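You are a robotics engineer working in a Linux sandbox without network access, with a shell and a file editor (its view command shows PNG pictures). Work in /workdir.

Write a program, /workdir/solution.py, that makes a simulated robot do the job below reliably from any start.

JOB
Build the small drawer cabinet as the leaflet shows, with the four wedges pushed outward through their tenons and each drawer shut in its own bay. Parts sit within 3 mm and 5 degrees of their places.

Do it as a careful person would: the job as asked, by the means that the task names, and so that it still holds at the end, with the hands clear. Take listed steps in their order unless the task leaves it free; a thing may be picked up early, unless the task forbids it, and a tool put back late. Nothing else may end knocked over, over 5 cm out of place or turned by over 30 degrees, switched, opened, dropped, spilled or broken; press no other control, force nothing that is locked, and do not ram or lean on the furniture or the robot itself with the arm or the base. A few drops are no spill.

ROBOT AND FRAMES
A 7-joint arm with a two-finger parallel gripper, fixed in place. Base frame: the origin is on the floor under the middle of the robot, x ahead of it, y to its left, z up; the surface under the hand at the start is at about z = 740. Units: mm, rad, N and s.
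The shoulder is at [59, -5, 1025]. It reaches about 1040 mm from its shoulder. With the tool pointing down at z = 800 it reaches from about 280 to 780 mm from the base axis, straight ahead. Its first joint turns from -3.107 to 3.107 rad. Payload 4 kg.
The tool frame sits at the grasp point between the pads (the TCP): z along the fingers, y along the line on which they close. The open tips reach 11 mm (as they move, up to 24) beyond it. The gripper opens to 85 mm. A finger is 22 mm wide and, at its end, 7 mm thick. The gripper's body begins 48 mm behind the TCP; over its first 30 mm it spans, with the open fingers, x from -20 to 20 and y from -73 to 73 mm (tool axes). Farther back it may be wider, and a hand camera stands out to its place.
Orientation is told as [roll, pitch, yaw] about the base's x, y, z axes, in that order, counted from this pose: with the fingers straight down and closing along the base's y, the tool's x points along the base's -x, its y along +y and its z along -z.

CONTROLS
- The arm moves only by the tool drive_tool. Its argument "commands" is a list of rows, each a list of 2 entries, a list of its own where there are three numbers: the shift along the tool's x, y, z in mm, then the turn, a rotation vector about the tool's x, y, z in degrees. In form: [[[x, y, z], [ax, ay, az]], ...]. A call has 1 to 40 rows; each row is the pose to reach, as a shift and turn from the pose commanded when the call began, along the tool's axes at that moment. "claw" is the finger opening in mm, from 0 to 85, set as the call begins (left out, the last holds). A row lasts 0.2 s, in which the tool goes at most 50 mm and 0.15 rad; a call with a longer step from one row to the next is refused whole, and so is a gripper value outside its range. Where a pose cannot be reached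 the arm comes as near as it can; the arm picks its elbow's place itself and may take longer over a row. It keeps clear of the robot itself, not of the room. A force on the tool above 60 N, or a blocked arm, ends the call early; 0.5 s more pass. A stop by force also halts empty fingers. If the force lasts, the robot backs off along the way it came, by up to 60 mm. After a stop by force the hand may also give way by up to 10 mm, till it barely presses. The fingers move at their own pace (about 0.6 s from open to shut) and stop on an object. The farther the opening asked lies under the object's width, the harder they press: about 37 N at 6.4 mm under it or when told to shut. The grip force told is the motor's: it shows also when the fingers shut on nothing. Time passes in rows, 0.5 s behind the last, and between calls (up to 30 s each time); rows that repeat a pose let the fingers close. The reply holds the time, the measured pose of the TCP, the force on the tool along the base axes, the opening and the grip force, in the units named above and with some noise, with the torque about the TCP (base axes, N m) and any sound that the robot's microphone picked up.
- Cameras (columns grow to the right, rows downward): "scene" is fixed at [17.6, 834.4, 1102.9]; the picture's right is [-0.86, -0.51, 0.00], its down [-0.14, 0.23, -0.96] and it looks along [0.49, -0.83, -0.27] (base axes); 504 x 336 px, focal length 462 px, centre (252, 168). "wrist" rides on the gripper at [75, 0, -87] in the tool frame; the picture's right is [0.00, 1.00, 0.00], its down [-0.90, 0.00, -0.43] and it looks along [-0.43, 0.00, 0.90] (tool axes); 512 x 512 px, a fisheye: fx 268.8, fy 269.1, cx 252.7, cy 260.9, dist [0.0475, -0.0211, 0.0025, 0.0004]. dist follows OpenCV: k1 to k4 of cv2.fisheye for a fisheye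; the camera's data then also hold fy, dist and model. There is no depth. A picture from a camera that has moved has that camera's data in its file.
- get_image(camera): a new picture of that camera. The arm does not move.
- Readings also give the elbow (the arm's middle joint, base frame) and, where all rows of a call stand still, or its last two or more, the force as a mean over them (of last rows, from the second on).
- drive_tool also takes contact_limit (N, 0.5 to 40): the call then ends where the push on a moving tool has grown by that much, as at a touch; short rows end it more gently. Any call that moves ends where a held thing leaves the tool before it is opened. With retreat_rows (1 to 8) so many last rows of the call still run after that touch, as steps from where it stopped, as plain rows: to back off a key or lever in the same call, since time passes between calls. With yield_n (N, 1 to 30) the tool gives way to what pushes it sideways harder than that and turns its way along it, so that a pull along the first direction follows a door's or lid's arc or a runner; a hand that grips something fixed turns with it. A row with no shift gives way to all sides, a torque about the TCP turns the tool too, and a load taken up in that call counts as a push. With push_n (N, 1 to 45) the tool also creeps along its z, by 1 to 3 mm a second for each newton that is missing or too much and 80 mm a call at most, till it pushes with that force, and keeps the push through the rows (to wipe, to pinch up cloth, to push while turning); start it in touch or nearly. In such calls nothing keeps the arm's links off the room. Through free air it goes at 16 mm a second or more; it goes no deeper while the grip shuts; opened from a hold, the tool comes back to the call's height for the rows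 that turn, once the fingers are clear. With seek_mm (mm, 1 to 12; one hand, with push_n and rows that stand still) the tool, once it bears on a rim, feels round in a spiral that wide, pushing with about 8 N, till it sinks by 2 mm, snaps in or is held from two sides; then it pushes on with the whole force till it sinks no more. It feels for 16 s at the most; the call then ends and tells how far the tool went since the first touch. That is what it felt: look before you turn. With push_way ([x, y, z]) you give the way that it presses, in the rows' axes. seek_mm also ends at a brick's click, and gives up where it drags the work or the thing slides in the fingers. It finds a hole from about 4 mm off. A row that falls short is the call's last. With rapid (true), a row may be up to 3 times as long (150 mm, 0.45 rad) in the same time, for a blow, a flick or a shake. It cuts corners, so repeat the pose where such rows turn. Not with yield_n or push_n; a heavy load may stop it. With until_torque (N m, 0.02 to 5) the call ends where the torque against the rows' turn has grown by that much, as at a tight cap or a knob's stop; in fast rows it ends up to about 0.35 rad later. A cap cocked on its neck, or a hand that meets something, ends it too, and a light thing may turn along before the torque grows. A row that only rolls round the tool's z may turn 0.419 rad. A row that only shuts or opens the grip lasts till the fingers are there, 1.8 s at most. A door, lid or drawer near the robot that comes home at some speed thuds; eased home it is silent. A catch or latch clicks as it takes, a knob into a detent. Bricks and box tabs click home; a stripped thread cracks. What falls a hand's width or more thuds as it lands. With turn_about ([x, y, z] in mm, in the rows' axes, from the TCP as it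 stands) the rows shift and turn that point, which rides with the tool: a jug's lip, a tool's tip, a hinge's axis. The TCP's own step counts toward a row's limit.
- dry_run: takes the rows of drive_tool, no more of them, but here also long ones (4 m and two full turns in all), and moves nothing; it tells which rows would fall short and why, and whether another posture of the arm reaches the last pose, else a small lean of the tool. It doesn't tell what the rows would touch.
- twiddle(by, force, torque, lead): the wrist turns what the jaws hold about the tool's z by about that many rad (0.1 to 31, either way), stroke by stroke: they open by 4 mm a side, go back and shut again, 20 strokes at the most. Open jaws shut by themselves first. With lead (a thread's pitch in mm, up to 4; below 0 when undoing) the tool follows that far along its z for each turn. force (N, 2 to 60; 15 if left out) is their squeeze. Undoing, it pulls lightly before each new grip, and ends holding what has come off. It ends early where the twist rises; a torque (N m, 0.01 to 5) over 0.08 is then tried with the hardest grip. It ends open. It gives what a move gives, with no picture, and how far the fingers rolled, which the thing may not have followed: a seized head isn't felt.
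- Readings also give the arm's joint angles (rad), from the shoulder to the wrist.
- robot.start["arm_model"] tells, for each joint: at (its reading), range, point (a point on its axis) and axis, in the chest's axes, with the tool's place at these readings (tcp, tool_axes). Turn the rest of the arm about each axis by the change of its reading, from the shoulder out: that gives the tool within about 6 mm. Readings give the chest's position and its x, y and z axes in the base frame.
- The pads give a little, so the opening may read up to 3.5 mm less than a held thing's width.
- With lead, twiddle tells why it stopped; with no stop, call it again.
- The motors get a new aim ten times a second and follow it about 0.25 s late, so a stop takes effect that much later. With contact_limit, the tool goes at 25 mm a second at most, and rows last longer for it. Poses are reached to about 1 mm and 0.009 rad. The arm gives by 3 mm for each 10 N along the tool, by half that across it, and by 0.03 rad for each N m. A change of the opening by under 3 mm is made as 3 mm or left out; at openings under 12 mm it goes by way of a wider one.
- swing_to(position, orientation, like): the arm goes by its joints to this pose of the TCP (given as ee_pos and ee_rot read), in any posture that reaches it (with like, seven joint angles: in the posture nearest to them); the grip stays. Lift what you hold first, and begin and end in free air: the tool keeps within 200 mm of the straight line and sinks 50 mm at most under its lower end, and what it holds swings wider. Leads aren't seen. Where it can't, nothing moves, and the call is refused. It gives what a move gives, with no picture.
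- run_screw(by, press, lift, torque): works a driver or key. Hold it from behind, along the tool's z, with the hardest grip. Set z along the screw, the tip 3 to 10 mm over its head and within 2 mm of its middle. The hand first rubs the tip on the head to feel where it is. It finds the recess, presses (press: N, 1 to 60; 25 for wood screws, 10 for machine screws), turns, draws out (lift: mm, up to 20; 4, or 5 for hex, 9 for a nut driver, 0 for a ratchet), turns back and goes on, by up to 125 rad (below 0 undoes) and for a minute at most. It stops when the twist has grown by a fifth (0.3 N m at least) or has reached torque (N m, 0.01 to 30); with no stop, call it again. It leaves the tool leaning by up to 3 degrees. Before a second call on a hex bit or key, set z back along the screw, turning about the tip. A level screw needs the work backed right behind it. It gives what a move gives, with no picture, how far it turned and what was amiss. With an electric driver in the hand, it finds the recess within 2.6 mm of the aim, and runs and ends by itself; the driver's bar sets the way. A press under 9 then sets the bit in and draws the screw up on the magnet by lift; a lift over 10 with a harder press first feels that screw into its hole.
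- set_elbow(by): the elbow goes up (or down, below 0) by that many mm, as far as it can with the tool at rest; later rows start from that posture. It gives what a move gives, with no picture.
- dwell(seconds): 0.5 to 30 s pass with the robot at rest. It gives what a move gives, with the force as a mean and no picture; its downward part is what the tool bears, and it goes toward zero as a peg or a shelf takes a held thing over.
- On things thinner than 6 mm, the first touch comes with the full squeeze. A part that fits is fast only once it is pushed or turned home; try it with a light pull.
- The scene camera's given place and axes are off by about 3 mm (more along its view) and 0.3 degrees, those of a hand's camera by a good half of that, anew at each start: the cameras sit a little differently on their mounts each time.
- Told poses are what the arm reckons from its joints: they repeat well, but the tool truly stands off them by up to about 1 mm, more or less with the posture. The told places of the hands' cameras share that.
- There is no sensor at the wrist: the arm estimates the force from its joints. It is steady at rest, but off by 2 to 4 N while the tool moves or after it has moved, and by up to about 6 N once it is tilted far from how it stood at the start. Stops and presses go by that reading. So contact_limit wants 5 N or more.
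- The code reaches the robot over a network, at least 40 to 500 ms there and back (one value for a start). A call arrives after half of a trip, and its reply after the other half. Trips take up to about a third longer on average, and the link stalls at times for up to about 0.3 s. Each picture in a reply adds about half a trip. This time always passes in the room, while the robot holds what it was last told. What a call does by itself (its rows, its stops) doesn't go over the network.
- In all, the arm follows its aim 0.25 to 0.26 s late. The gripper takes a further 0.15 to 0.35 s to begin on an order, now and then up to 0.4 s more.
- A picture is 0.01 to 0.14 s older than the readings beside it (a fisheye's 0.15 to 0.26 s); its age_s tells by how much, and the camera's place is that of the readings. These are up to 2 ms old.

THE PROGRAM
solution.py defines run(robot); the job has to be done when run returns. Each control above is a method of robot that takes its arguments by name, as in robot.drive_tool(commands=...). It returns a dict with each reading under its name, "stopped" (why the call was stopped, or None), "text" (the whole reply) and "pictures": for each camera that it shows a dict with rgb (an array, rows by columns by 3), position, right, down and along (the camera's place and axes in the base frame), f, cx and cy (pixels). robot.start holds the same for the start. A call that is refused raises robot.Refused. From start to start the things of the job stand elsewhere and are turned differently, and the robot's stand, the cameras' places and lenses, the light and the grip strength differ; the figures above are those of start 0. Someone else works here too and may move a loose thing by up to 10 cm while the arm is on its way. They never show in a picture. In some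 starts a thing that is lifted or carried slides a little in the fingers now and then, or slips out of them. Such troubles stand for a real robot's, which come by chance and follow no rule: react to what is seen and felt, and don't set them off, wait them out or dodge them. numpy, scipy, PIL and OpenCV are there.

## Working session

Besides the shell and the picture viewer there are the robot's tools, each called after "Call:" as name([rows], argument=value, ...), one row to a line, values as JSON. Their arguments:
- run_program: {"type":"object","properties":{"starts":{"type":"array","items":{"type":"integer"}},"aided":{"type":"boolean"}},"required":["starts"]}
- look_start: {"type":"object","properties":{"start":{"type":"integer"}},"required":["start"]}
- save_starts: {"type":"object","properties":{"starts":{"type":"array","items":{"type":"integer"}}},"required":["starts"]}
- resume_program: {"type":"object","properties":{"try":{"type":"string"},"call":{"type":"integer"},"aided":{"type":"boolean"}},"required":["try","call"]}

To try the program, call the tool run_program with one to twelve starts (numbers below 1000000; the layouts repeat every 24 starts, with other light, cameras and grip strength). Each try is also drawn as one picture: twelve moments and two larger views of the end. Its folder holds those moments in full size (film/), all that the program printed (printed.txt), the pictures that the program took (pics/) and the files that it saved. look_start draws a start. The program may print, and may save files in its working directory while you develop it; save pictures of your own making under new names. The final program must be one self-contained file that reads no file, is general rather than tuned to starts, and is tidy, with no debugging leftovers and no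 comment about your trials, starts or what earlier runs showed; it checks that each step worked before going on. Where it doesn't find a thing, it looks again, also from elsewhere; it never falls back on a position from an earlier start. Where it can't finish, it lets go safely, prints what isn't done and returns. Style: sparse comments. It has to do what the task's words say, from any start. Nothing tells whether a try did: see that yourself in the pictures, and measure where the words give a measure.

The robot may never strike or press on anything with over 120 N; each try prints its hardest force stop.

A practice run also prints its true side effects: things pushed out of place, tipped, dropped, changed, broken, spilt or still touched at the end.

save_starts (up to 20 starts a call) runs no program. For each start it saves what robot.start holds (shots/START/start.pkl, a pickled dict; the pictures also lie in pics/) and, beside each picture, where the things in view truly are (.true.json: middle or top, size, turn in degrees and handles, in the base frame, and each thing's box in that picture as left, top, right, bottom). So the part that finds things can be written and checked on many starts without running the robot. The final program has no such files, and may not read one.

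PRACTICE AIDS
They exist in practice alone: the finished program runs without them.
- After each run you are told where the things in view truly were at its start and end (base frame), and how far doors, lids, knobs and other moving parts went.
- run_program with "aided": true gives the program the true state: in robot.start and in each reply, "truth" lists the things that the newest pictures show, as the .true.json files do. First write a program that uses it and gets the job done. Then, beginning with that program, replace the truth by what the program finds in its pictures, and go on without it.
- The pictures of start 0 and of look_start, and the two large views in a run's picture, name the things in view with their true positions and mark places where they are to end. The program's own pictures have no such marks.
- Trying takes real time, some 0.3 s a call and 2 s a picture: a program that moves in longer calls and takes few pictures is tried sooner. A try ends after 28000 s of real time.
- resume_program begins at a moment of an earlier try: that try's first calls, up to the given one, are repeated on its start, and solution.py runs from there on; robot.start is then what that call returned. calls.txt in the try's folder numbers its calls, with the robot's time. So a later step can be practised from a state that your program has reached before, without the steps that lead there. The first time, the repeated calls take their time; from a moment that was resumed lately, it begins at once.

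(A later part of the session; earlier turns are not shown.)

```bash
cd /workdir && cat src/e_plan.py
```

```text
# ---------------------------------------------------------------- grips and seats

# the tool's pose in the part's frame, and the offset from which the open fingers come
Grip = namedtuple('Grip', 'T away width opening cost')


def grip_options(kind, base, headings, width, openings, options):
    """Each option: offset towards the camera's side, height of the fingertips, tilt in degrees and cost."""
    grips = []
    for heading, (offset, low, tilt, cost), (k, opening) in itertools.product(headings, options, enumerate(openings)):
        h, t, reach = np.radians(heading), np.radians(tilt), tip_reach(width)
        ahead = np.array([np.cos(h), np.sin(h), 0])
        at = (*base, low + reach * np.cos(t) + 11 * abs(np.sin(t))) + ahead * (offset - (reach - 8) * np.sin(t))
        away = Z * max(40.0, SHAPES[kind].hi[2] - low + 14)
        if kind == 'back' and tilt < 0:
            away = ahead * (130 - offset) + 8 * Z
        grips.append(Grip(tool_pose(*at, h, t), away, width, opening, cost + 0.6 * k))
    return grips


def tilted(offset, low, tilts, cost=0.0):
    return [(offset, low, tilt, cost + abs(tilt) / 25) for tilt in tilts]


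LENGTHWISE, CROSSWISE = (0, 180), (90, -90)
CARRY_ONLY = 10.0


def side_grips(inward):
    return [grip for heading, cost in ((inward, 0), (inward + 180, 1.5))
            for grip in grip_options('left side', (0, 0), [heading], 66, (80,), tilted(0, 155, (0, 12, -10), cost))]


DRAWER_GRIPS = [grip for base, headings, width, openings, options in (
    ((0, -26), (-90,), 58, (74, 68), [(0, 9, -24, 0), (0, 9, -32, 0.6), (-2, 9, -18, 0.6)]),
    ((0, -26), (90,), 58, (74, 68), [(0, 9, 48, 1.5), (0, 9, 58, 2)]),
    ((0, 0), CROSSWISE, 58, (74, 68), tilted(0, 14, (0, 20, 40, 55), 2)),
    ((-27, 0), CROSSWISE, 4, (18,), tilted(0, 20, (0, 25, 50), 4)),
    ((27, 0), CROSSWISE, 4, (18,), tilted(0, 20, (0, 25, 50), 4)),
    ((0, -36), LENGTHWISE, 6, (18,), tilted(0, 27, (0, 25, 50), 4)))
    for grip in grip_options(DRAWERS[0], base, headings, width, openings, options)]
GRIPS = {
    'plinth': grip_options('plinth', (0, -2.5), CROSSWISE, 59.2, (62.2,), [(0, 18.3, 0, 0)]),
    'left side': side_grips(0), 'right side': side_grips(180),
    'back': grip_options('back', (0, 0), LENGTHWISE, 6, (22,),
                         [(45, 94, 0, 0.6), (25, 95, -15, 0), (18, 96, -24, 0.5), (12, 96, -30, 1)]),
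    'divider': grip_options('divider', (0, 0), CROSSWISE, 9, (22,),
                            [(0, 19, 0, 0), (0, 19, -15, 0.7), (-16, 18, 33, 1), (-20, 18, 27, 1.3),
                             (-16, 18, 45, 2), (-8, 22, 18, 1), (-8, 23, 33, 1.6), (20, 19, 0, 0.8), (-20, 19, 0, 1),
                             (14, 19, -15, 1)]),
    'shelf': grip_options('shelf', (0, -36), LENGTHWISE, 6, (20,), tilted(-12, 10.5, (0,)) + tilted(0, 10.5, (15, 30, 45))),
    'top': (grip_options('top', (0, 0), LENGTHWISE, 12, (28,), tilted(0, 16, (0, 15, 30, 45)))
            + grip_options('top', (0, 0), CROSSWISE, 66, (80,), tilted(0, 15, (0, 20, 35, 45, 55, 62), 1))),
    'wedge': (grip_options('wedge', (0, -16), [90], 10, (24, 18), tilted(0, 2, (0, 12, -12, 25, 40, 52)))
              + grip_options('wedge', (0, -16), [-90], 10, (24, 18), tilted(0, 2, (0, 12, 25, 40, 52), CARRY_ONLY))),
    **dict.fromkeys(DRAWERS, DRAWER_GRIPS)}
GRIPS = {kind: sorted(grips, key=lambda grip: grip.cost) for kind, grips in GRIPS.items()}


def pusher(gap, y, z, tilt, cost):
    """A way to push a drawer, with the fingertips' leading corner at y, z in the drawer's frame."""
    T = tool_pose(0, 0, 0, -np.pi / 2, np.radians(tilt))
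    return Grip(shifted(T, (0, y, z) - apply(T, (-11, 0, tip_reach(gap)))), -62 * Y, gap, gap, cost)


PUSHERS = [pusher(26, -39, 18, -36, 0), pusher(26, -39, 16, -30, 0.3), pusher(26, -39, 20, -45, 0.6),
           *[pusher(0, -55, 14, tilt, 1.5) for tilt in (-16, -22, -30)]]

# a part's pose in the plinth's frame, the turns that leave it the same, and offsets on its way in:
# where it waits, where it is lined up, and where it is let go
Seat = namedtuple('Seat', 'index name kind T turns wait ready free way')


def seats():
    def seat(name, kind, x, y, z, wait, ready, turns=(0,), yaw=0, free=(0, 0, 0)):
        way = unit(np.subtract(free, ready)).round()
        return Seat(0, name, kind, frame((x, y, 24 + z), yaw), turns, *np.array([wait, ready, free, way], float))

    steps = [seat(kind, kind, x, 0, 0, (0, 0, 34), (0, 0, 19)) for kind, x in (('right side', 105), ('left side', -105))]
    steps.append(seat('back', 'back', 0, 37, 0, (0, 12, 164), (0, -0.7, 159), LENGTHWISE))
    steps += [seat('bottom divider', 'divider', x, -2.5, -7, (0, -10, 22), (0, -0.3, 11), LENGTHWISE) for x in (34.5, -34.5)]
    for level, z in (('lower', 42), ('upper', 97)):
        steps.append(seat(level + ' shelf', 'shelf', 0, -6, z, (0, -98, 0), (0, -83, 0), free=(0, -0.8, 0)))
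        steps.append(seat(level + ' divider', 'divider', 0, -2.5, z + 5, (0, -10, 30), (0, 0, 22), LENGTHWISE))
    steps.append(seat('top', 'top', 0, 0, 151.2, (0, -105, 56), (0, 0, 43), LENGTHWISE))
    steps += [seat('wedge', 'wedge', 101 * k, y, 163.2, (-35 * k, 0, 34), (-34 * k, 0, 0), yaw=-90 * k)
              for y in (20, -20) for k in (1, -1)]
    steps += [seat(kind, kind, x, -5, 0, (0, -93, 8), (0, -84, 1), free=(0, -38, 0))
              for kind, x in zip(DRAWERS, (-69, 0, 69))]
    return [step._replace(index=k) for k, step in enumerate(steps)]


def entry_poses(seat):
    """From where a part is lined up to where it is guided. The back goes in one corner after the other."""
    if seat.kind == 'back':
        steps = (-2, -0.7, 159, 2), (-2, -0.7, 151, 2), (1.8, -0.5, 151, 2), (1.8, -0.5, 143.5, 2), (0, -0.2, 138, 0)
        return [seat.T @ frame(step[:3], rot=spin(Y * np.radians(step[3]))) for step in steps]
    depths = (0, 18) if (seat.free - seat.ready) @ seat.way > 25 else (0,)
    return [shifted(seat.T, seat.ready + depth * seat.way) for depth in depths]


SEATS = seats()
STAGES = [joined([(SHAPES['plinth'], frame())] + [(SHAPES[seat.kind], seat.T) for seat in SEATS[:k]])
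          for k in range(len(SEATS) + 1)]


class Thing:
    def __init__(self, kind, T, shape=None, racked=False):
        self.kind, self.shape, self.T = kind, shape or SHAPES[kind], T
        self.racked = racked

    def boxes(self):
        return [(self.T, box) for box in self.shape.boxes]

    @property
    def centre(self):
        return apply(self.T, self.shape.middle)


def moved_balls(T, balls):
    return np.c_[apply(T, balls[:, :3]), balls[:, 3]]


def release_opening(grip):
    return min(grip.opening, grip.width + 8)


def seat_pose(site, seat, turn, offset):
    return site @ shifted(seat.T @ frame(yaw=turn), offset)


class Layout:
    """What is known to stand where, and what the arm can do there. A price tells how awkward that is."""

    def __init__(self, chain):
        self.chain, self.things, self.cabinet, self.room = chain, [], None, None
        self.walls, self.furniture = [(frame((0, 0, TABLE)), (-2000, 2000, -2000, 2000, -100, 270))], []

    def furnish(self, room):
        """The rack is fixed to the table, so it tells where the table's edges, the walls and the stores are."""
        self.room = room
        self.walls = [(room, box) for box in ((-2000, 2000, -2000, 2000, -100, 0), (860, 1000, -2000, 2000, 0, 1500),
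                                              (-2000, 2000, 470, 600, 0, 1500))]
        self.furniture = [(room, (-700, -280, -150, 130, 0, 45)), (room, (-700, -420, 170, 470, 0, 270))]
        self.furniture += [(room @ T, box) for kind, T in STANDS for box in SHAPES[kind].boxes]

    def cover(self, *without):
        return self.furniture + [box for thing in self.things if thing not in without for box in thing.boxes()]

    def solids(self, *without, extra=()):
        return Boxes(self.walls + self.cover(*without) + list(extra))

    def on_table(self, shape, T):
        corners = apply(inv(self.room) @ T, grid(*np.c_[shape.lo, shape.hi]))
        return (corners[:, :2] > (-270, -222)).all() and (corners[:, :2] < (840, 400)).all()

    def price(self, solids, poses, gap, least):
        slack = min(self.chain.slack(T) for T in poses)
        if slack < 3:
            return np.inf
        clearance = solids.clearance(np.vstack([moved_balls(T, gripper_balls(gap)) for T in poses]), least + 3)
        return max(0, 30 - slack) / 15 + (least + 3 - clearance) / 3 if clearance >= least else np.inf

    def pick_price(self, T, grip, solids, least=1.0):
        poses = [T @ shifted(grip.T, offset) for offset in (25 * Z, *np.linspace(grip.away, 0 * Z, 4))]
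        return self.price(solids, poses, grip.opening, least)

    def seat_price(self, site, seat, turn, grip, solids):
        poses = [seat_pose(site, seat, turn, offset) @ grip.T
                 for offset in (seat.wait, *np.linspace(seat.ready, seat.free, 4))]
        price = self.price(solids, poses, grip.width, 0.8)
        return price + self.price(solids, poses[-1:], release_opening(grip), 0.3) / 2 if price < np.inf else price

    def pushers(self, site, seat, solids):
        """The ways to shut a drawer, the cheapest first."""
        prices = [grip.cost + self.price(solids, [site @ seat.T @ shifted(grip.T, offset)
                                                  for offset in np.linspace(grip.away, -3 * Y, 4)], grip.width, 0.8)
                  for grip in PUSHERS]
        return [PUSHERS[k] for k in np.argsort(prices) if prices[k] < np.inf]

    def plans(self, T, site, seat, solids, count=3):
        """The cheapest ways to take a part from a pose (None: from anywhere) straight to its seat."""
        plans = []
        if seat.kind in DRAWERS and not self.pushers(site, seat, solids):
            return plans
        for grip in GRIPS[seat.kind]:
            if grip.cost >= (plans[count - 1][0] if len(plans) >= count else np.inf) or grip.cost >= CARRY_ONLY:
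                break
            price = grip.cost + (0 if T is None else self.pick_price(T, grip, solids))
            for turn in seat.turns if price < np.inf else ():
                total = price + self.seat_price(site, seat, turn, grip, solids)
                if total < np.inf:
                    plans = sorted(plans + [(total, grip, turn)], key=lambda plan: plan[0])
        return plans

    def cheapest(self, T, site, seat, solids):
        return min((plan[0] for plan in self.plans(T, site, seat, solids, 1)), default=np.inf)

    def queue(self, kind, site):
        """The things of a kind in the order of use: those that the growing cabinet would hem in come first."""
        return sorted((t for t in self.things if t.kind == kind), key=lambda t: np.linalg.norm(t.centre - site[:3, 3]))

    def way_in(self, site, seat):
        """The balls of a part on its way to the seat."""
        return np.vstack([moved_balls(seat_pose(site, seat, 0, offset), SHAPES[seat.kind].balls())
                          for offset in (seat.wait, seat.ready)])

    def site_price(self, site):
        """How awkward the whole job is with the plinth here, if the loose parts were out of the way."""
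        racked, total = [t for t in self.things if t.racked], 0.0
        for seat in SEATS[-3:] + SEATS[:-3]:
            stage, options = Thing('plinth', site, STAGES[seat.index]), []
            for part in [t for t in self.queue(seat.kind, site) if t in racked] or [None]:
                others = [box for t in racked if t is not part and seat.kind not in DRAWERS for box in t.boxes()]
                if Boxes(self.furniture + others).clearance(self.way_in(site, seat)) > 4:
                    solids = Boxes(self.walls + self.furniture + others + stage.boxes())
                    options += [(price, part) for price, _, _ in self.plans(part and part.T, site, seat, solids, 1)]
                if options:
                    break
            if not options:
                return np.inf
            total, racked = total + options[0][0], [t for t in racked if t is not options[0][1]]
        return total

    def crowd(self, balls, margin, *without):
        """The loose things that lie within a margin of the balls."""
        return [t for t in self.things
                if not t.racked and t not in without and Boxes(t.boxes()).clearance(balls) < margin]

    def site(self):
        """The best place to move the plinth to, its price and the grip for it."""
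        plinth, balls = self.cabinet, SHAPES['plinth'].balls()
        loose = [t for t in self.things if not t.racked]
        fixed, solids, here = Boxes(self.cover(*loose)), self.solids(*loose), inv(self.room) @ plinth.T
        small, large = (Boxes([box for t in loose if t is not plinth and (t.kind == 'wedge') == wedge
                               for box in t.boxes()]) for wedge in (True, False))
        grips = [grip for grip in GRIPS['plinth'] if self.pick_price(plinth.T, grip, self.solids(plinth)) < np.inf]
        sites, best = [], (np.inf, None, None)
        for x, y, yaw in grid(span(-100, 125, 25), span(-100, 80, 20), span(-50, 50, 10)):
            site = self.room @ frame(here[:3, 3] + (x, y, 0), yaw)
            body = moved_balls(site, balls)
            if self.on_table(SHAPES['plinth'], site) and fixed.clearance(body, 12) >= 12:
                crowded = 3 * (small.clearance(body, 9) < 9) + 7 * (large.clearance(body, 9) < 9)
                sites.append((np.hypot(x, y) / 40 + abs(yaw) / 20 + crowded, site))
        for effort, site in sorted(sites, key=lambda pair: pair[0]):
            if effort + 9 > best[0]:
                break
            carries = [(self.pick_price(site, grip, solids), grip) for grip in grips]
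            price, grip = min(carries, key=lambda pair: pair[0], default=(np.inf, None))
            if price < np.inf:
                best = min(best, (effort + self.site_price(site), site, grip), key=lambda option: option[0])
        return best

    def stand(self, thing, grip):
        """A free place for a held thing."""
        return self.spot(thing, [seat for seat in SEATS if seat.kind == thing.kind][-1], self.cabinet.T, grip=grip)[0]

    def spot(self, thing, seat, site, tries=400, grip=None):
        """A free place from where the thing can go to its seat, and a grip that takes it there."""
        stage = Thing('plinth', site, STAGES[seat.index])
        lane = [(site, (-135, 135, -165, 60, 0, 30))] if seat.kind in DRAWERS else [(site, (-135, 135, -65, 65, 0, 30))]
        now, later = self.solids(thing), self.solids(thing, self.cabinet, extra=stage.boxes())
        taken = Boxes(self.cover(thing) + lane)
        carries = [(grip.cost % CARRY_ONLY / 2 + self.pick_price(thing.T, grip, now), grip) for grip in GRIPS[thing.kind]]
        carries = [(0, grip)] if grip else [carry for carry in carries if carry[0] < np.inf]
        finals = [grip for _, grip, _ in self.plans(None, site, seat, Boxes(self.walls + stage.boxes()), 4)]
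        places = apply(self.room, grid(span(-240, 810, 25), span(-195, 330, 25), [0]))
        efforts = np.array([np.linalg.norm(p - thing.T[:3, 3]) / 200 + abs(self.chain.polar(p)[0] - 560) / 120
                            for p in places])
        roomy = taken.distance(places + 10 * Z).min(0) > (thing.shape.hi - thing.shape.lo)[:2].min() / 2 + 16
        balls, best = thing.shape.balls(), (np.inf, None, None)
        for effort, place in sorted(zip(efforts[roomy], places[roomy].tolist()))[:tries if carries else 0]:
            if effort > best[0] - 1:
                break
            for yaw in range(0, 360, 30):
                T = frame(place, yaw_of(self.room) + yaw)
                gap = taken.clearance(moved_balls(T, balls))
                if gap < 14 or not self.on_table(thing.shape, T):
                    continue
                final = min((grip.cost + self.pick_price(T, grip, later) for grip in finals), default=np.inf)
                for price, grip in carries:
                    price += effort + final + (30 - gap) / 12
                    if price < best[0]:
                        best = min(best, (price + self.pick_price(T, grip, now), T, grip), key=lambda spot: spot[0])
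        return best[1:]
```

```bash
cd /workdir && cat src/f_hand.py
```

```text
# ---------------------------------------------------------------- looking and handling

LOOSE = ('plinth', 'top', 'shelf', 'shelf', *DRAWERS, 'wedge', 'wedge', 'wedge', 'wedge')


class Worker:
    """Moves about, keeps the layout up to date, and takes and sets down things."""

    def __init__(self, robot):
        self.arm = Arm(robot)
        self.chain, self.layout = self.arm.chain, Layout(self.arm.chain)
        self.finder = self.held = self.grip = self.origin = self.gripped = self.hold = self.feet = None

    def planner(self, opening=None):
        gaps = {round(min(self.arm.gap, 85))} | ({round(opening)} if opening is not None else set())
        body = [gripper_balls(gap) for gap in gaps]
        if self.held:
            body.append(moved_balls(self.hold, self.held.shape.balls()))
        return Planner(self.chain, self.layout.solids(self.held), np.vstack(body), 32 if self.held else 45)

    def reach(self, T, then=(), opening=None, easy=False):
        """Goes to a pose if there is a way."""
        self.arm.raise_elbow()
        poses = self.planner(opening).route(self.arm.q, self.arm.aim, T, then, easy)
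        if poses is None:
            return False
        arrived = self.arm.glide(poses, **({} if opening is None else {'claw': float(opening)}))
        if self.arm.reply['stopped']:
            raise Trouble('the arm was stopped on its way')
        self.arm.settle()
        return arrived

    def go(self, T, then=(), opening=None):
        if self.reach(T, then, opening):
            return
        note('no route', pose(T), self.arm.q)  # dbg
        high = self.lookout(self.chain.polar(self.arm.aim[:3, 3])[1], 440, 1130, 0)
        if self.held:
            high = tool_pose(*high[:2, 3], 1180, *tool_state(self.arm.aim)[3:])
        if self.reach(high):
            with contextlib.suppress(self.arm.robot.Refused):
                self.arm.swing(high)
        if not self.reach(T, then, opening):
            raise Trouble('the arm finds no way')

    def lookout(self, azimuth, radius, height, tilt):
        return tool_pose(*self.chain.place(radius, azimuth), height, azimuth, np.radians(tilt))

    def scan(self, xs, radius, height, tilt):
        """Pictures from above, in the directions of these places along the table."""
        views = []
        for x in xs:
            azimuth = self.chain.polar(apply(self.layout.room, (x, 0, 0)))[1]
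            if self.reach(self.lookout(azimuth, radius, height, tilt), opening=0):
                views.append(self.arm.look())
        return views

    def watch(self, thing, distance, earlier=(), across=None, side=None):
        """A picture of a thing from near by, taken otherwise than the earlier ones."""
        planner, cover = self.planner(), Boxes(self.layout.cover(thing, self.held))
        lo, hi = thing.shape.lo, thing.shape.hi
        points = apply(thing.T, grid(*np.linspace(lo, hi, 4).T[:2], (lo[2] + 3, hi[2])))
        centre, azimuth, options = thing.centre, self.chain.polar(thing.centre)[1], []
        for turn, tilt, scale in itertools.product(range(-150, 181, 30), (-20, 0, 20, 40, 58), (1, 1.3, 1.7)):
            T = tool_pose(0, 0, 0, azimuth + np.radians(turn), np.radians(tilt))
            T = shifted(T, centre - apply(T, (75 - 0.11 * distance * scale, 0, distance * scale - 87)))
            if self.chain.slack(T) < 8 or planner.clearance(T, 20) < 20:
                continue
            eye = (T @ self.arm.hand_eye)[:3, 3]
            shift, angle = apart(self.arm.aim, T)
            price = shift / 500 + angle / 150 + abs(turn) / 300 + abs(tilt) / 70 + 2 * scale
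            price += 6 * cover.hide(eye, points).mean()
            price += sum(2.5 * np.exp(-(apart(view.tool, T)[1] / 60) ** 2) for view in earlier)
            if across is not None:
                price += 5 * max(0, 0.55 - abs(unit(eye - centre) @ across))
            if side is not None:
                price += 4 * np.arccos(unit(eye - centre) @ unit(side))
            options.append((price, T))
        for easy, (_, T) in itertools.product((True, False), sorted(options, key=lambda option: option[0])[:6]):
            if self.reach(T, easy=easy):
                return self.arm.look()
        raise Trouble(f'no view of the {thing.kind}')

    def calibrate(self):
        arm = self.arm
        arm.move(shifted(arm.aim, Z * max(0, 1090 - arm.aim[2, 3])), claw=85.0)
        arm.swing(self.lookout(np.radians(30), 400, 1120, 10))
        for azimuth in (50, 10, 70, None):
            if arm.calibrate(arm.look()):
                return
            if azimuth is None:
                raise Failure('the fingers do not show in the hand camera')
            self.go(self.lookout(np.radians(azimuth), 490, 1120, 12))

    def find_rack(self):
        arm, views = self.arm, []
        for azimuth in (30, 62, 5, 95, -25):
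            self.go(self.lookout(np.radians(azimuth), 490, 1120, 12), opening=0)
            views.append(arm.look())
            self.finder = Finder(views)
            found = views[1:] and self.finder.find(views, 'kit', (frame((0, 0, TABLE)), (-400, 1000, -800, 1000)), [], 8)
            if found:
                return views, frame((*found[0].T[:2, 3], TABLE), yaw_of(found[0].T))
        raise Trouble('the rack is nowhere to be seen')

    def collect(self, views, kinds):
        """Adds the things of these kinds that the views show, and returns the kinds that are still missing."""
        layout, missing = self.layout, []
        for kind in dict.fromkeys(kinds):
            need = kinds.count(kind)
            fits = self.finder.find(views, kind, (layout.room, (-280, 860, -240, 400)), layout.cover(), need + 2)
            layout.things += [Thing(kind, fit.T) for fit in fits[:need]]
            missing += [kind] * (need - len(fits))
        return missing

    def hunt(self, kinds):
        """Looks for things all over the table, from one side after another."""
        views = []
        for xs, *stance in (((-120, 120, 330, 520), 660, 1050, 22), ((600, 350, 100, -150), 430, 1060, 5),
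                            ((-200, 0, 220, 420, 640), 610, 1000, 45), ((680, 430, 200, -50), 590, 1010, 0)):
            if kinds:
                views = views[-5:] + self.scan(xs, *stance)
                kinds = self.collect(views, kinds)
        if kinds:
            raise Trouble('not found: ' + ', '.join(kinds))

    def survey(self):
        layout = self.layout
        views, room = self.find_rack()
        layout.furnish(room)
        layout.things = [Thing(kind, room @ T, racked=True) for kind, T in RACKED]
        layout.walls.append((room, (320, 860, 150, 470, 0, 270)))
        views += self.scan((-100, 130, 360, 600), 590, 1090, 14)
        self.hunt(self.collect(views, ['plinth']))
        plinth = layout.cabinet = layout.things[-1]
        self.inspect(plinth)
        note('height', plinth.T[2, 3])  # dbg
        if abs(plinth.T[2, 3] - TABLE) < 2.5:
            plinth.T = level(plinth.T, room)
        self.finder.depth_doubt = 0.0
        layout.furnish(Fit(views, SHAPES['kit'], level(room, plinth.T), spread(5, 5, 0, 0, 0, 1), plinth.boxes()).T)
        layout.things = [Thing(kind, layout.room @ T, racked=True) for kind, T in RACKED] + [plinth]
        missing = self.collect(views, LOOSE[1:-4])
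        layout.furniture += self.finder.leaflet(views, layout.room, layout.cover())
        self.hunt(missing + self.collect(views, LOOSE[-4:]))
        for thing in layout.things:  # dbg
            note(thing.kind, pose(inv(layout.room) @ thing.T), versus(thing))  # dbg

    def follow(self, thing, views, reach=6.0):
        """Measures a thing that should be about where it was. Tells whether it is."""
        size = np.linalg.norm((thing.shape.hi - thing.shape.lo)[:2])
        limits = spread(reach, reach, self.finder.depth_doubt, 0, 0, min(8.0, 110 * reach / size))
        if thing.racked:
            limits = spread(2.5 * reach if thing.kind == 'back' else 2.5, 2.5, 0.3, 0.7, 0.7, 1.5)
        fit = Fit(views, thing.shape, thing.T, limits, self.layout.cover(thing), (0, 0, 0) if thing.racked else None)
        note('follow', thing.kind, round(fit.score, 2), fit.count, pose(inv(thing.T) @ fit.T), versus(thing, fit.T))  # dbg
        if fit.score > (0.33 if thing.racked else 0.45) and fit.count > 20:
            thing.T = fit.T
            return True
        return False

    def refind(self, thing, view):
        """Looks round the place where a loose thing was."""
        area = frame((*thing.T[:2, 3], self.layout.room[2, 3])), (-220, 220, -220, 220)
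        fits = self.finder.find([view], thing.kind, area, self.layout.cover(thing))
        if fits:
            note('moved', thing.kind, pose(inv(thing.T) @ fits[0].T))  # dbg
            thing.T = fits[0].T
        return bool(fits)

    def review(self, view, *without):
        """Follows the loose things that a picture shows well."""
        for thing in self.layout.things:
            if thing.racked or thing in without or thing.shape is not SHAPES[thing.kind]:
                continue
            points = apply(thing.T, grid(*np.linspace(thing.shape.lo, thing.shape.hi, 4).T[:2], [thing.shape.hi[2] / 2]))
            if (np.linalg.norm(thing.centre - view.eye) < 330
                    and view.sees(points, Boxes(self.layout.cover(thing))).mean() > 0.9):
                if not self.follow(thing, [view], 4.0):
                    self.refind(thing, view)

    def inspect(self, thing):
        """Looks at a thing from near by until its place and its front are sure."""
        size, views = np.linalg.norm(thing.shape.hi - thing.shape.lo), []
        for _ in range(5):
            across = {'wedge': thing.T[:3, 0], 'plinth': thing.T[:3, 1]}.get(thing.kind)
            view = self.watch(thing, max(150, 0.8 * size), views, across)
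            views.append(view)
            if not self.follow(thing, [view]):
                if thing.racked or not self.refind(thing, view):
                    wide = self.watch(thing, 330, views)
                    if thing.racked or not self.refind(thing, wide):
                        continue
                views = []
                continue
            self.review(view, thing)
            if thing.kind not in MARKS and thing.kind != 'wedge':
                return
            fit = self.finder.prove(views, thing.kind, thing.T, self.layout.cover(thing), 4.0)
            note('inspect', thing.kind, round(fit.score, 2), round(fit.lead, 2), versus(thing, fit.T))  # dbg
            if fit.score > 0.45 and fit.lead > 0.07:
                thing.T = fit.T
                return
        raise Trouble(f'the {thing.kind} is not where it was')

    def take(self, thing, grip):
        arm, planned = self.arm, thing.T
        self.go(thing.T @ shifted(grip.T, grip.away), [thing.T @ grip.T], grip.opening)
        view = arm.look()
        if not self.follow(thing, [view], 4.0) or apart(planned, thing.T)[0] > 5:
            raise Trouble(f'the {thing.kind} has moved')
        self.review(view, thing)
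        if self.layout.pick_price(thing.T, grip, self.layout.solids(thing), -0.5) == np.inf:
            raise Trouble(f'something is in the way of the {thing.kind}')
        above, G = thing.T @ shifted(grip.T, grip.away), thing.T @ grip.T
        if arm.drive([above] + line(above, G, 5) + [G], contact_limit=12.0):
            reached = arm.tool
            arm.claw(0)
            note('gripped', thing.kind, 'gap', arm.gap, 'off', pose(inv(G) @ reached), 'F', arm.force)  # dbg
            if abs(arm.gap - grip.width) < 3:
                self.held, self.grip, self.origin = thing, grip, thing.T
                self.hold = self.gripped = shifted(inv(grip.T), (inv(reached) @ G)[:3, 3] * (1, 0, 1))
                self.feet = self.see_feet(arm.look()) if thing.kind == 'back' else {}
                return
        arm.claw(grip.opening)
        arm.move(above)
        raise Trouble(f'the {thing.kind} could not be gripped')

    def lift(self):
        arm = self.arm
        height = next((h for h in (60, 40) if self.chain.slack(shifted(arm.aim, Z * h)) > 10), 25)
        arm.glide(line(arm.aim, shifted(arm.aim, Z * 20), 7) + line(shifted(arm.aim, Z * 20), shifted(arm.aim, Z * height), 15))
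        self.check_grip()

    def gripping(self):
        return self.held is not None and abs(self.arm.gap - self.grip.width) < 3

    def check_grip(self):
        if not self.gripping():
            raise Trouble(f'the {self.held.kind} has slipped out')

    def see_feet(self, view):
        """For each lower corner of the held back that shows: how much of an edge there is, by offset."""
        cover = self.layout.cover(self.held) + gripper_boxes(view.tool, view.gap)
        found = [Edges(view.of_hand(), foot, view.tool @ self.gripped, cover, 16) for foot in FEET]
        return {k: gaussian_filter1d(e.peaks()[0].mean(0), 1.5) for k, e in enumerate(found) if e.count > 3}

    def has_slid(self, view):
        """Whether a corner of the held back shows elsewhere than when it was gripped."""
        feet = self.see_feet(view)
        for k in feet.keys() & self.feet.keys():
            offsets = np.linspace(-16, 16, len(feet[k]))
            alike = np.correlate(feet[k], self.feet[k] * np.exp(-0.5 * (offsets / 6) ** 2), 'same')
            note('foot', k, offsets[alike.argmax()], (alike[np.abs(offsets) <= 1].max() * 100).round(1), (alike.max() * 100).round(1), offsets[self.feet[k].argmax()], self.feet[k].max().round(2), offsets[feet[k].argmax()], feet[k].max().round(2))  # dbg
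            if alike[np.abs(offsets) <= 1].max() < 0.25 * alike.max():
                return True
        return False

    def see_held(self, view, reach=9.0):
        """Measures how the held thing lies in the fingers, which leave it free only in the plane of the pads."""
        self.check_grip()
        thing, closing = self.held, np.abs(self.grip.T[:3, 1]).round()
        T, pivot = view.tool @ self.gripped, inv(self.gripped)[:3, 3]
        cover = self.layout.cover(thing) + gripper_boxes(view.tool, view.gap)

        def fitted(shifts, turn, coarse):
            limits = spread(*np.where(closing, 0.6, shifts), *np.where(closing, turn, 0.25))
            return Fit([view.of_hand()], thing.shape, T, limits, cover, pivot, coarse)

        if thing.kind in EDGE_ON or thing.kind == 'wedge':
            fit, wide = fitted((1.2, 1.2, 0), 0, False), fitted((0, reach, 0), 0, thing.kind == 'wedge')
        else:
            fit, wide = fitted(1.2, 0.8, False), fitted(reach, 9, True)
        note('held', thing.kind, round(fit.score, 2), round(wide.score, 2), fit.count, pose(inv(T) @ fit.T), pose(inv(T) @ wide.T), versus(thing, fit.T), 'nominal', versus(thing, T))  # dbg
        if thing.kind not in EDGE_ON and wide.score > fit.score + 0.05:
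            fit, self.gripped = wide, inv(view.tool) @ wide.T
        thing.T = fit.T if fit.score > 0.25 else T
        self.hold = inv(view.tool) @ thing.T
        return fit.score

    def let_go(self, way):
        arm, thing = self.arm, self.held
        thing.T, self.held = arm.tool @ self.hold, None
        arm.claw(release_opening(self.grip))
        arm.glide(line(arm.aim, shifted(arm.aim, way * 0.3), 8) + line(shifted(arm.aim, way * 0.3), shifted(arm.aim, way), 20))

    def set_down(self, T):
        arm, thing = self.arm, self.held
        self.go(shifted(T, Z * 45) @ inv(self.hold), [T @ inv(self.hold)])
        view = arm.look()
        self.see_held(view)
        self.review(view, thing)
        low = T @ inv(self.hold)
        arm.move(shifted(low, Z * 24), 15)
        arm.drive(line(arm.aim, shifted(low, -Z * 0.7), 4) + [shifted(low, -Z * 0.7)], contact_limit=12.0)
        self.let_go(T[:3, :3] @ self.grip.away)
        thing.T = T

    def carry(self, thing, grip, T):
        self.take(thing, grip)
        self.lift()
        self.set_down(T)
```

```bash
cd /workdir && cat src/g_job.py; cat mk.sh rs.sh nt.sh ed.py build.py
```

```text
# ---------------------------------------------------------------- the job

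# how far a part that was let go may lie from its seat: along and about its own axes
LEEWAY = {'divider': ((2, 6, 7), (7, 1.5, 1.5)), 'back': ((1.5, 1.5, 12), (1, 1, 0.5)), 'top': ((1.5, 1.5, 10), (4, 3, 0.5))}


class Builder(Worker):
    def __init__(self, robot):
        super().__init__(robot)
        self.done, self.placed, self.view, self.sight = 0, None, None, 0.0

    def solids_for(self, thing, seat, site):
        stage = Thing('plinth', site, STAGES[seat.index])
        return self.layout.solids(thing, self.layout.cabinet, extra=stage.boxes())

    def fetch(self, thing, seat, site):
        """Lays a thing where it is in no one's way and can be taken to its seat."""
        self.inspect(thing)
        T, grip = self.layout.spot(thing, seat, site)
        if grip is None:
            raise Trouble(f'there is no way to bring the {thing.kind} nearer')
        note('fetch', thing.kind, pose(inv(self.layout.room) @ thing.T), pose(inv(self.layout.room) @ T), tool_state(grip.T))  # dbg
        self.carry(thing, grip, T)

    def seat_for(self, thing):
        return [seat for seat in SEATS if seat.kind == thing.kind][-1]

    def place_plinth(self):
        layout, plinth = self.layout, self.layout.cabinet
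        if layout.site_price(plinth.T) < 14:
            return
        _, site, grip = layout.site()
        if grip is None:
            raise Trouble('there is no good place for the plinth')
        note('site', pose(inv(layout.room) @ site))  # dbg
        for thing in layout.crowd(moved_balls(site, plinth.shape.balls()), 9, plinth):
            self.fetch(thing, self.seat_for(thing), site)
        self.inspect(plinth)
        self.carry(plinth, grip, site)
        self.inspect(plinth)

    def lay_out(self):
        """Fetches the loose parts that the cabinet would hem in later."""
        layout, site = self.layout, self.layout.cabinet.T
        for thing in [t for t in layout.things if not t.racked and t is not layout.cabinet]:
            seat = self.seat_for(thing)
            solids = self.solids_for(thing, seat, site)
            later = min(grip.cost + layout.pick_price(thing.T, grip, solids) for grip in GRIPS[thing.kind])
            now = min(grip.cost + layout.pick_price(thing.T, grip, layout.solids(thing)) for grip in GRIPS[thing.kind])
            if later == np.inf and now < np.inf:
                self.fetch(thing, seat, site)

    def choose(self, seat):
        """The thing for a seat, looked at from near by, and the grip and turn to put it in with."""
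        layout, site = self.layout, self.layout.cabinet.T
        for other in layout.crowd(layout.way_in(site, seat), 6, layout.cabinet):
            if other.kind != seat.kind or seat.kind not in DRAWERS:
                self.fetch(other, self.seat_for(other), site)
        queue = layout.queue(seat.kind, site)
        thing = next((t for t in queue if layout.cheapest(t.T, site, seat, layout.solids(t)) < np.inf), queue[0])
        for _ in range(3):
            self.inspect(thing)
            site = layout.cabinet.T
            plans = layout.plans(thing.T, site, seat, layout.solids(thing))
            if plans:
                return (thing, *plans[0][1:])
            others = [t for t in layout.things if not t.racked and t not in (thing, layout.cabinet)]
            blocker = next((t for t in others if layout.cheapest(None if not thing.racked else thing.T, site, seat, layout.solids(thing, t)) < np.inf), None)
            if thing.racked or layout.cheapest(None, site, seat, layout.solids(thing)) == np.inf:
                if blocker is None:
                    break
                self.fetch(blocker, self.seat_for(blocker), site)
            else:
                self.fetch(thing, seat, site)
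        raise Trouble(f'the {seat.name} is out of reach')

    def see_cabinet(self, view):
        """The cabinet's pose by a close picture. Only a clear shift changes where it is held to be."""
        cabinet = self.layout.cabinet
        cover = self.layout.cover(cabinet)
        fit = Fit([view], cabinet.shape, cabinet.T, spread(0.9, 0.9, 0.3, 0, 0, 0.25), cover, (0, 0, 0), False)
        wide = Fit([view], cabinet.shape, cabinet.T, spread(13, 13, 0.3, 0, 0, 4), cover, (0, 0, 0))
        note('cabinet', round(fit.score, 2), round(wide.score, 2), fit.count, pose(inv(cabinet.T) @ fit.T)[[0, 1, 2, 5]], pose(inv(cabinet.T) @ wide.T)[[0, 1, 5]], versus(cabinet, fit.T))  # dbg
        if fit.count < 60:
            return cabinet.T
        if wide.score > fit.score + 0.1:
            fit, cabinet.T = wide, level(wide.T, cabinet.T)
        if fit.score < 0.3:
            raise Trouble('the cabinet is not where it was')
        return fit.T

    def overlook(self, thing, earlier=(), side=(0, -0.6, 0.8)):
        """Measures the cabinet from the front and above, looking at one of its parts."""
        cabinet = self.layout.cabinet
        view = self.watch(thing, 250, earlier, side=cabinet.T[:3, :3] @ side)
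        cover = self.layout.cover(cabinet)
        fit = Fit([view], cabinet.shape, cabinet.T, spread(10, 10, 0, 0, 0, 3), cover, (0, 0, 0))
        note('overlook', round(fit.score, 2), fit.count, pose(inv(cabinet.T) @ fit.T)[[0, 1, 5]], versus(cabinet, fit.T))  # dbg
        if fit.score < 0.4:
            starts = [cabinet.T @ frame((x, y, 0), yaw) for x, y, yaw in grid(*[span(-100, 100, 40)] * 2, (-14, 0, 14))]
            fit = max((Fit([view], cabinet.shape, T, spread(22, 22, 0, 0, 0, 8), cover, (0, 0, 0)) for T in starts),
                      key=lambda fit: fit.score * (fit.count > 100))
            if fit.score < 0.4:
                raise Trouble('the cabinet is not where it was')
        cabinet.T = fit.T
        return view

    def measure(self):
        """Looks at the held part and the cabinet, and returns the cabinet's pose."""
        self.view = self.arm.look()
        self.sight = self.see_held(self.view)
        return self.see_cabinet(self.view)

    def tool_for(self, site, T, turn):
        return site @ T @ frame(yaw=turn) @ inv(self.hold)

    def square_wedge(self, seat, site):
        """Lays the held wedge on the top and grips it afresh, so that it lies flat."""
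        arm = self.arm
        low = self.tool_for(site, shifted(seat.T, seat.ready), 0)
        arm.move(shifted(low, 12 * Z), 12)
        arm.drive(line(arm.aim, low, 3) + [low], contact_limit=7.0)
        T = arm.tool @ self.hold
        arm.claw(release_opening(self.grip))
        T = level(T, site @ seat.T)
        arm.drive([T @ self.grip.T] * 2)
        arm.claw(0)
        self.hold = self.gripped = shifted(inv(self.grip.T), (inv(arm.tool) @ T @ self.grip.T)[:3, 3] * (1, 0, 1))

    def push(self, seat, turn, site, poses, step, limit):
        """Takes the held part through poses in the plinth's frame. Returns how far it stays short of the last."""
        arm = self.arm
        lean = apply(arm.tool, self.hold[:3, 3]) - apply(shifted(arm.aim, (arm.tool - arm.aim)[:3, 3]), self.hold[:3, 3])
        stops = [arm.aim] + [shifted(self.tool_for(site, T, turn), -lean) for T in poses]
        rows = [T for A, B in zip(stops, stops[1:]) for T in line(A, B, step)]
        through = arm.drive(rows + rows[-1:], contact_limit=limit)
        site = self.measure()
        missing = (poses[-1] - inv(site) @ self.held.T)[:3, 3]
        note('pushed', through, 'F', arm.force, 'missing', missing, 'lean', lean, versus(self.held))  # dbg
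        return site, missing @ seat.way

    def bring(self, seat, turn):
        """Takes the held part to where it waits before its seat."""
        site = self.layout.cabinet.T
        then = [self.tool_for(site, T, turn) for T in (entry_poses(seat)[0], shifted(seat.T, seat.free + seat.way))]
        self.go(self.tool_for(site, shifted(seat.T, seat.wait), turn), then)
        site = self.measure()
        if seat.kind == 'wedge':
            self.square_wedge(seat, site)
        return site

    def put_in(self, seat, turn, site):
        arm, entry = self.arm, entry_poses(seat)
        free, across = shifted(seat.T, seat.free + 1.2 * seat.way), np.cross(seat.way, Y if seat.kind == 'wedge' else X)
        offsets = [(0, 0), (0, 0), (1, 1), (-1, -1), (1, -1), (-1, 1)][:2 if seat.kind in EDGE_ON else 6]
        try:
            for a, b in offsets:
                poses = [shifted(T, 0.9 * (a * across + b * np.cross(across, seat.way))) for T in entry]
                arm.move(self.tool_for(site, poses[0], turn), 14)
                site, short, sight = self.measure(), 0.0, self.sight
                if self.has_slid(self.view):
                    note('SLID')  # dbg
                    raise Trouble(f'the {seat.name} has slid in the fingers')
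                arm.move(self.tool_for(site, poses[0], turn), 8)
                note('ready', seat.name, pose(inv(self.tool_for(site, poses[0], turn)) @ arm.tool), 'F', arm.force)  # dbg
                if poses[1:]:
                    site, short = self.push(seat, turn, site, poses[1:], 2.0, 9.0)
                    if seat.kind == 'back' and self.sight < 0.6 * sight:
                        raise Trouble('the back has turned in the fingers')
                if short < 3:
                    site, short = self.push(seat, turn, site, [free], 4.5 if poses[1:] else 2.0, 12.0)
                    if short < (9 if seat.kind in EDGE_ON else 3):
                        return
                self.draw_out(seat, site)
            raise Trouble(f'the {seat.name} does not go in')
        except Trouble:
            self.draw_out(seat, site)
            arm.move(shifted(arm.aim, site[:3, :3] @ (seat.wait - seat.ready)), 14)
            raise

    def draw_out(self, seat, site):
        depth = ((inv(site) @ self.arm.tool @ self.hold)[:3, 3] - seat.T[:3, 3] - seat.ready) @ seat.way
        self.arm.move(shifted(self.arm.aim, -site[:3, :3] @ seat.way * max(depth, 0)), 6)

    def shut(self, drawer, seat):
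        layout, arm = self.layout, self.arm
        site = layout.cabinet.T
        out = min(0.0, (inv(site) @ drawer.T)[1, 3] - seat.T[1, 3])
        for grip in layout.pushers(site, seat, layout.solids(drawer)):
            start, end = (site @ seat.T @ shifted(grip.T, Y * y) for y in (out - 24, 0.8))
            if self.reach(start, [end], grip.width):
                note('shut', tool_state(grip.T), grip.width, out)  # dbg
                arm.drive(line(arm.aim, end, 4) + [end], contact_limit=14.0)
                arm.move(shifted(end, -35 * site[:3, 1]), 12)
                drawer.T = site @ seat.T
                return
        raise Trouble(f'the {seat.name} cannot be pushed shut')

    def is_seated(self, thing, seat, turn):
        """Looks whether a part sits in its place. One that two pictures show elsewhere gets that pose."""
        views, along = [], np.abs(seat.way @ seat.T[:3, :3])
        side = (-0.55 if seat.T[0, 3] > 0 else 0.55, -0.4, 0.75) if seat.kind == 'divider' else (0, -0.6, 0.8)
        shifts, turns = LEEWAY.get(seat.kind, (1.5 + 9 * along, (1, 1, 1)))
        for _ in range(2):
            views.append(self.overlook(thing, views, side))
            site, cover = self.layout.cabinet.T, self.layout.cover(thing)
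            home = site @ seat.T @ frame(yaw=turn)
            fit = Fit(views[-1:], thing.shape, home, spread(1, 1, 1, 0.7, 0.7, 0.7), cover, coarse=False)
            loose = Fit(views[-1:], thing.shape, shifted(home, -5 * site[:3, :3] @ seat.way), spread(*shifts, *turns), cover)
            note('seated', seat.name, round(fit.score, 2), round(loose.score, 2), fit.count, pose(inv(home) @ fit.T), pose(inv(home) @ loose.T), versus(thing, home))  # dbg
            if fit.score > 0.33 and (loose.score < fit.score + 0.12 or np.less(apart(home, loose.T), 2.2).all()):
                thing.T = home
                return True
        if loose.score < 0.36:
            raise Failure(f'the {seat.name} has left its place')
        thing.T = loose.T
        return False

    def release(self, seat, turn):
        self.placed = self.held, self.grip, turn
        way = {'shelf': (0, -14, 44), **dict.fromkeys(DRAWERS, (0, -40, 30))}.get(seat.kind, Z * max(self.grip.away[2], 45))
        self.held.racked = False
        self.let_go(self.layout.cabinet.T[:3, :3] @ way)

    def build(self, seat):
        layout = self.layout
        if not self.placed:
            thing, grip, turn = self.choose(seat)
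            note('==', seat.name, tool_state(grip.T), grip.opening, turn)  # dbg
            self.take(thing, grip)
            self.lift()
            self.put_in(seat, turn, self.bring(seat, turn))
            self.release(seat, turn)
        thing, grip, turn = self.placed
        for left in (2, 1, 0):
            if seat.kind in DRAWERS:
                self.shut(thing, seat)
            if self.is_seated(thing, seat, turn):
                break
            if not left:
                raise Failure(f'the {seat.name} does not sit in its place')
            note('REDO')  # dbg
            if seat.kind not in DRAWERS:
                self.take(thing, grip)
                self.placed = None
                self.draw_out(seat, layout.cabinet.T)
                self.put_in(seat, turn, self.measure())
                self.release(seat, turn)
        layout.things.remove(thing)
        self.placed, self.done = None, self.done + 1
        layout.cabinet.shape = STAGES[self.done]

    def recover(self):
        """Gets the hand empty and clear after a step that failed."""
        arm, thing, layout = self.arm, self.held, self.layout
        if self.gripping():
            T = self.origin
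            if thing.kind == 'divider':
                T = layout.stand(thing, self.grip)
                thing.racked = False
            self.set_down(T)
        elif thing:
            raise Failure(f'the {thing.kind} has fallen')
        if layout.cabinet:
            self.overlook(layout.cabinet)

    def insist(self, step, *args):
        for left in range(4, -1, -1):
            try:
                return step(*args)
            except (Trouble, self.arm.robot.Refused) as trouble:
                note('TROUBLE', trouble, traceback.format_exc().splitlines()[-4].strip())  # dbg
                if not left:
                    raise
                self.recover()

    def work(self):
        if resumed(self): return self.assemble()  # dbg
        self.calibrate()
        self.survey()
        self.insist(self.place_plinth)
        self.insist(self.lay_out)
        self.assemble()

    def assemble(self):
        while self.done < len(SEATS):
            if checkpoint(self): break  # dbg
            self.insist(self.build, SEATS[self.done])


def run(robot):
    builder = Builder(robot)
    builder.work()
#!/bin/bash
cd /workdir && python3 build.py dbg && sed -i "s/^LIMIT = 99/LIMIT = ${1:-99}/" solution.py
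#!/bin/bash
# rs.sh run stage [limit]: build a solution that resumes from a saved state
cd /workdir && ./mk.sh ${3:-99} && python3 - <<P
import base64
open('solution.py','a').write("import base64\nSTATE = pickle.loads(base64.b64decode(%r))\n" % base64.b64encode(open('runs/$1/state_%02d.pkl' % $2,'rb').read()))
P
grep "CHECKPOINT $2 " runs/$1/notes.txt
#!/bin/bash
# nt.sh run from to
awk -v a=${2:-0} -v b=${3:-9999} '{n=substr($1,2)+0} /^\[/{on=(n>=a&&n<=b)} on' /workdir/runs/$1/notes.txt | sed -E 's/ +/ /g; s/\[ /[/g; s/ \]/]/g; s/stopped in row ([0-9]+): the force on the tool changed by as much as was asked; the commanded pose now lies on the row.s line, as far along as the tool got/touch row \1/; s/([0-9])\. /\1 /g; s/ tilt / t/g' | grep -v '^ *~\|^ *File\|^ *\^' | cut -c1-${W:-220}
def sub(f,a,b,n=1):
    f='/workdir/src/'+[x for x in __import__('os').listdir('/workdir/src') if x.startswith(f)][0]
    s=open(f).read(); assert s.count(a)>=1,(f,a); assert n==0 or s.count(a)==1,('ambiguous',f,a); open(f,'w').write(s.replace(a,b))
def between(f,a,b,new):
    f='/workdir/src/'+[x for x in __import__('os').listdir('/workdir/src') if x.startswith(f)][0]
    s=open(f).read(); assert s.count(a)==1,(f,a,s.count(a)); i=s.index(a); j=s.index(b,i+1) if b else len(s); open(f,'w').write(s[:i]+new+s[j:])
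import sys,glob,re
mode=sys.argv[1]; extra=sys.argv[2:]
s=''.join(open(f).read() for f in sorted(glob.glob('/workdir/src/*.py')))
for f in extra: s+=open(f).read()
if mode=='final': s=''.join(l for l in s.splitlines(True) if not l.rstrip().endswith('# dbg'))
else: s+=open('/workdir/debug.py').read()
compile(s,'solution.py','exec'); open('/workdir/solution.py','w').write(s); print(len(s.splitlines()),'lines')
```

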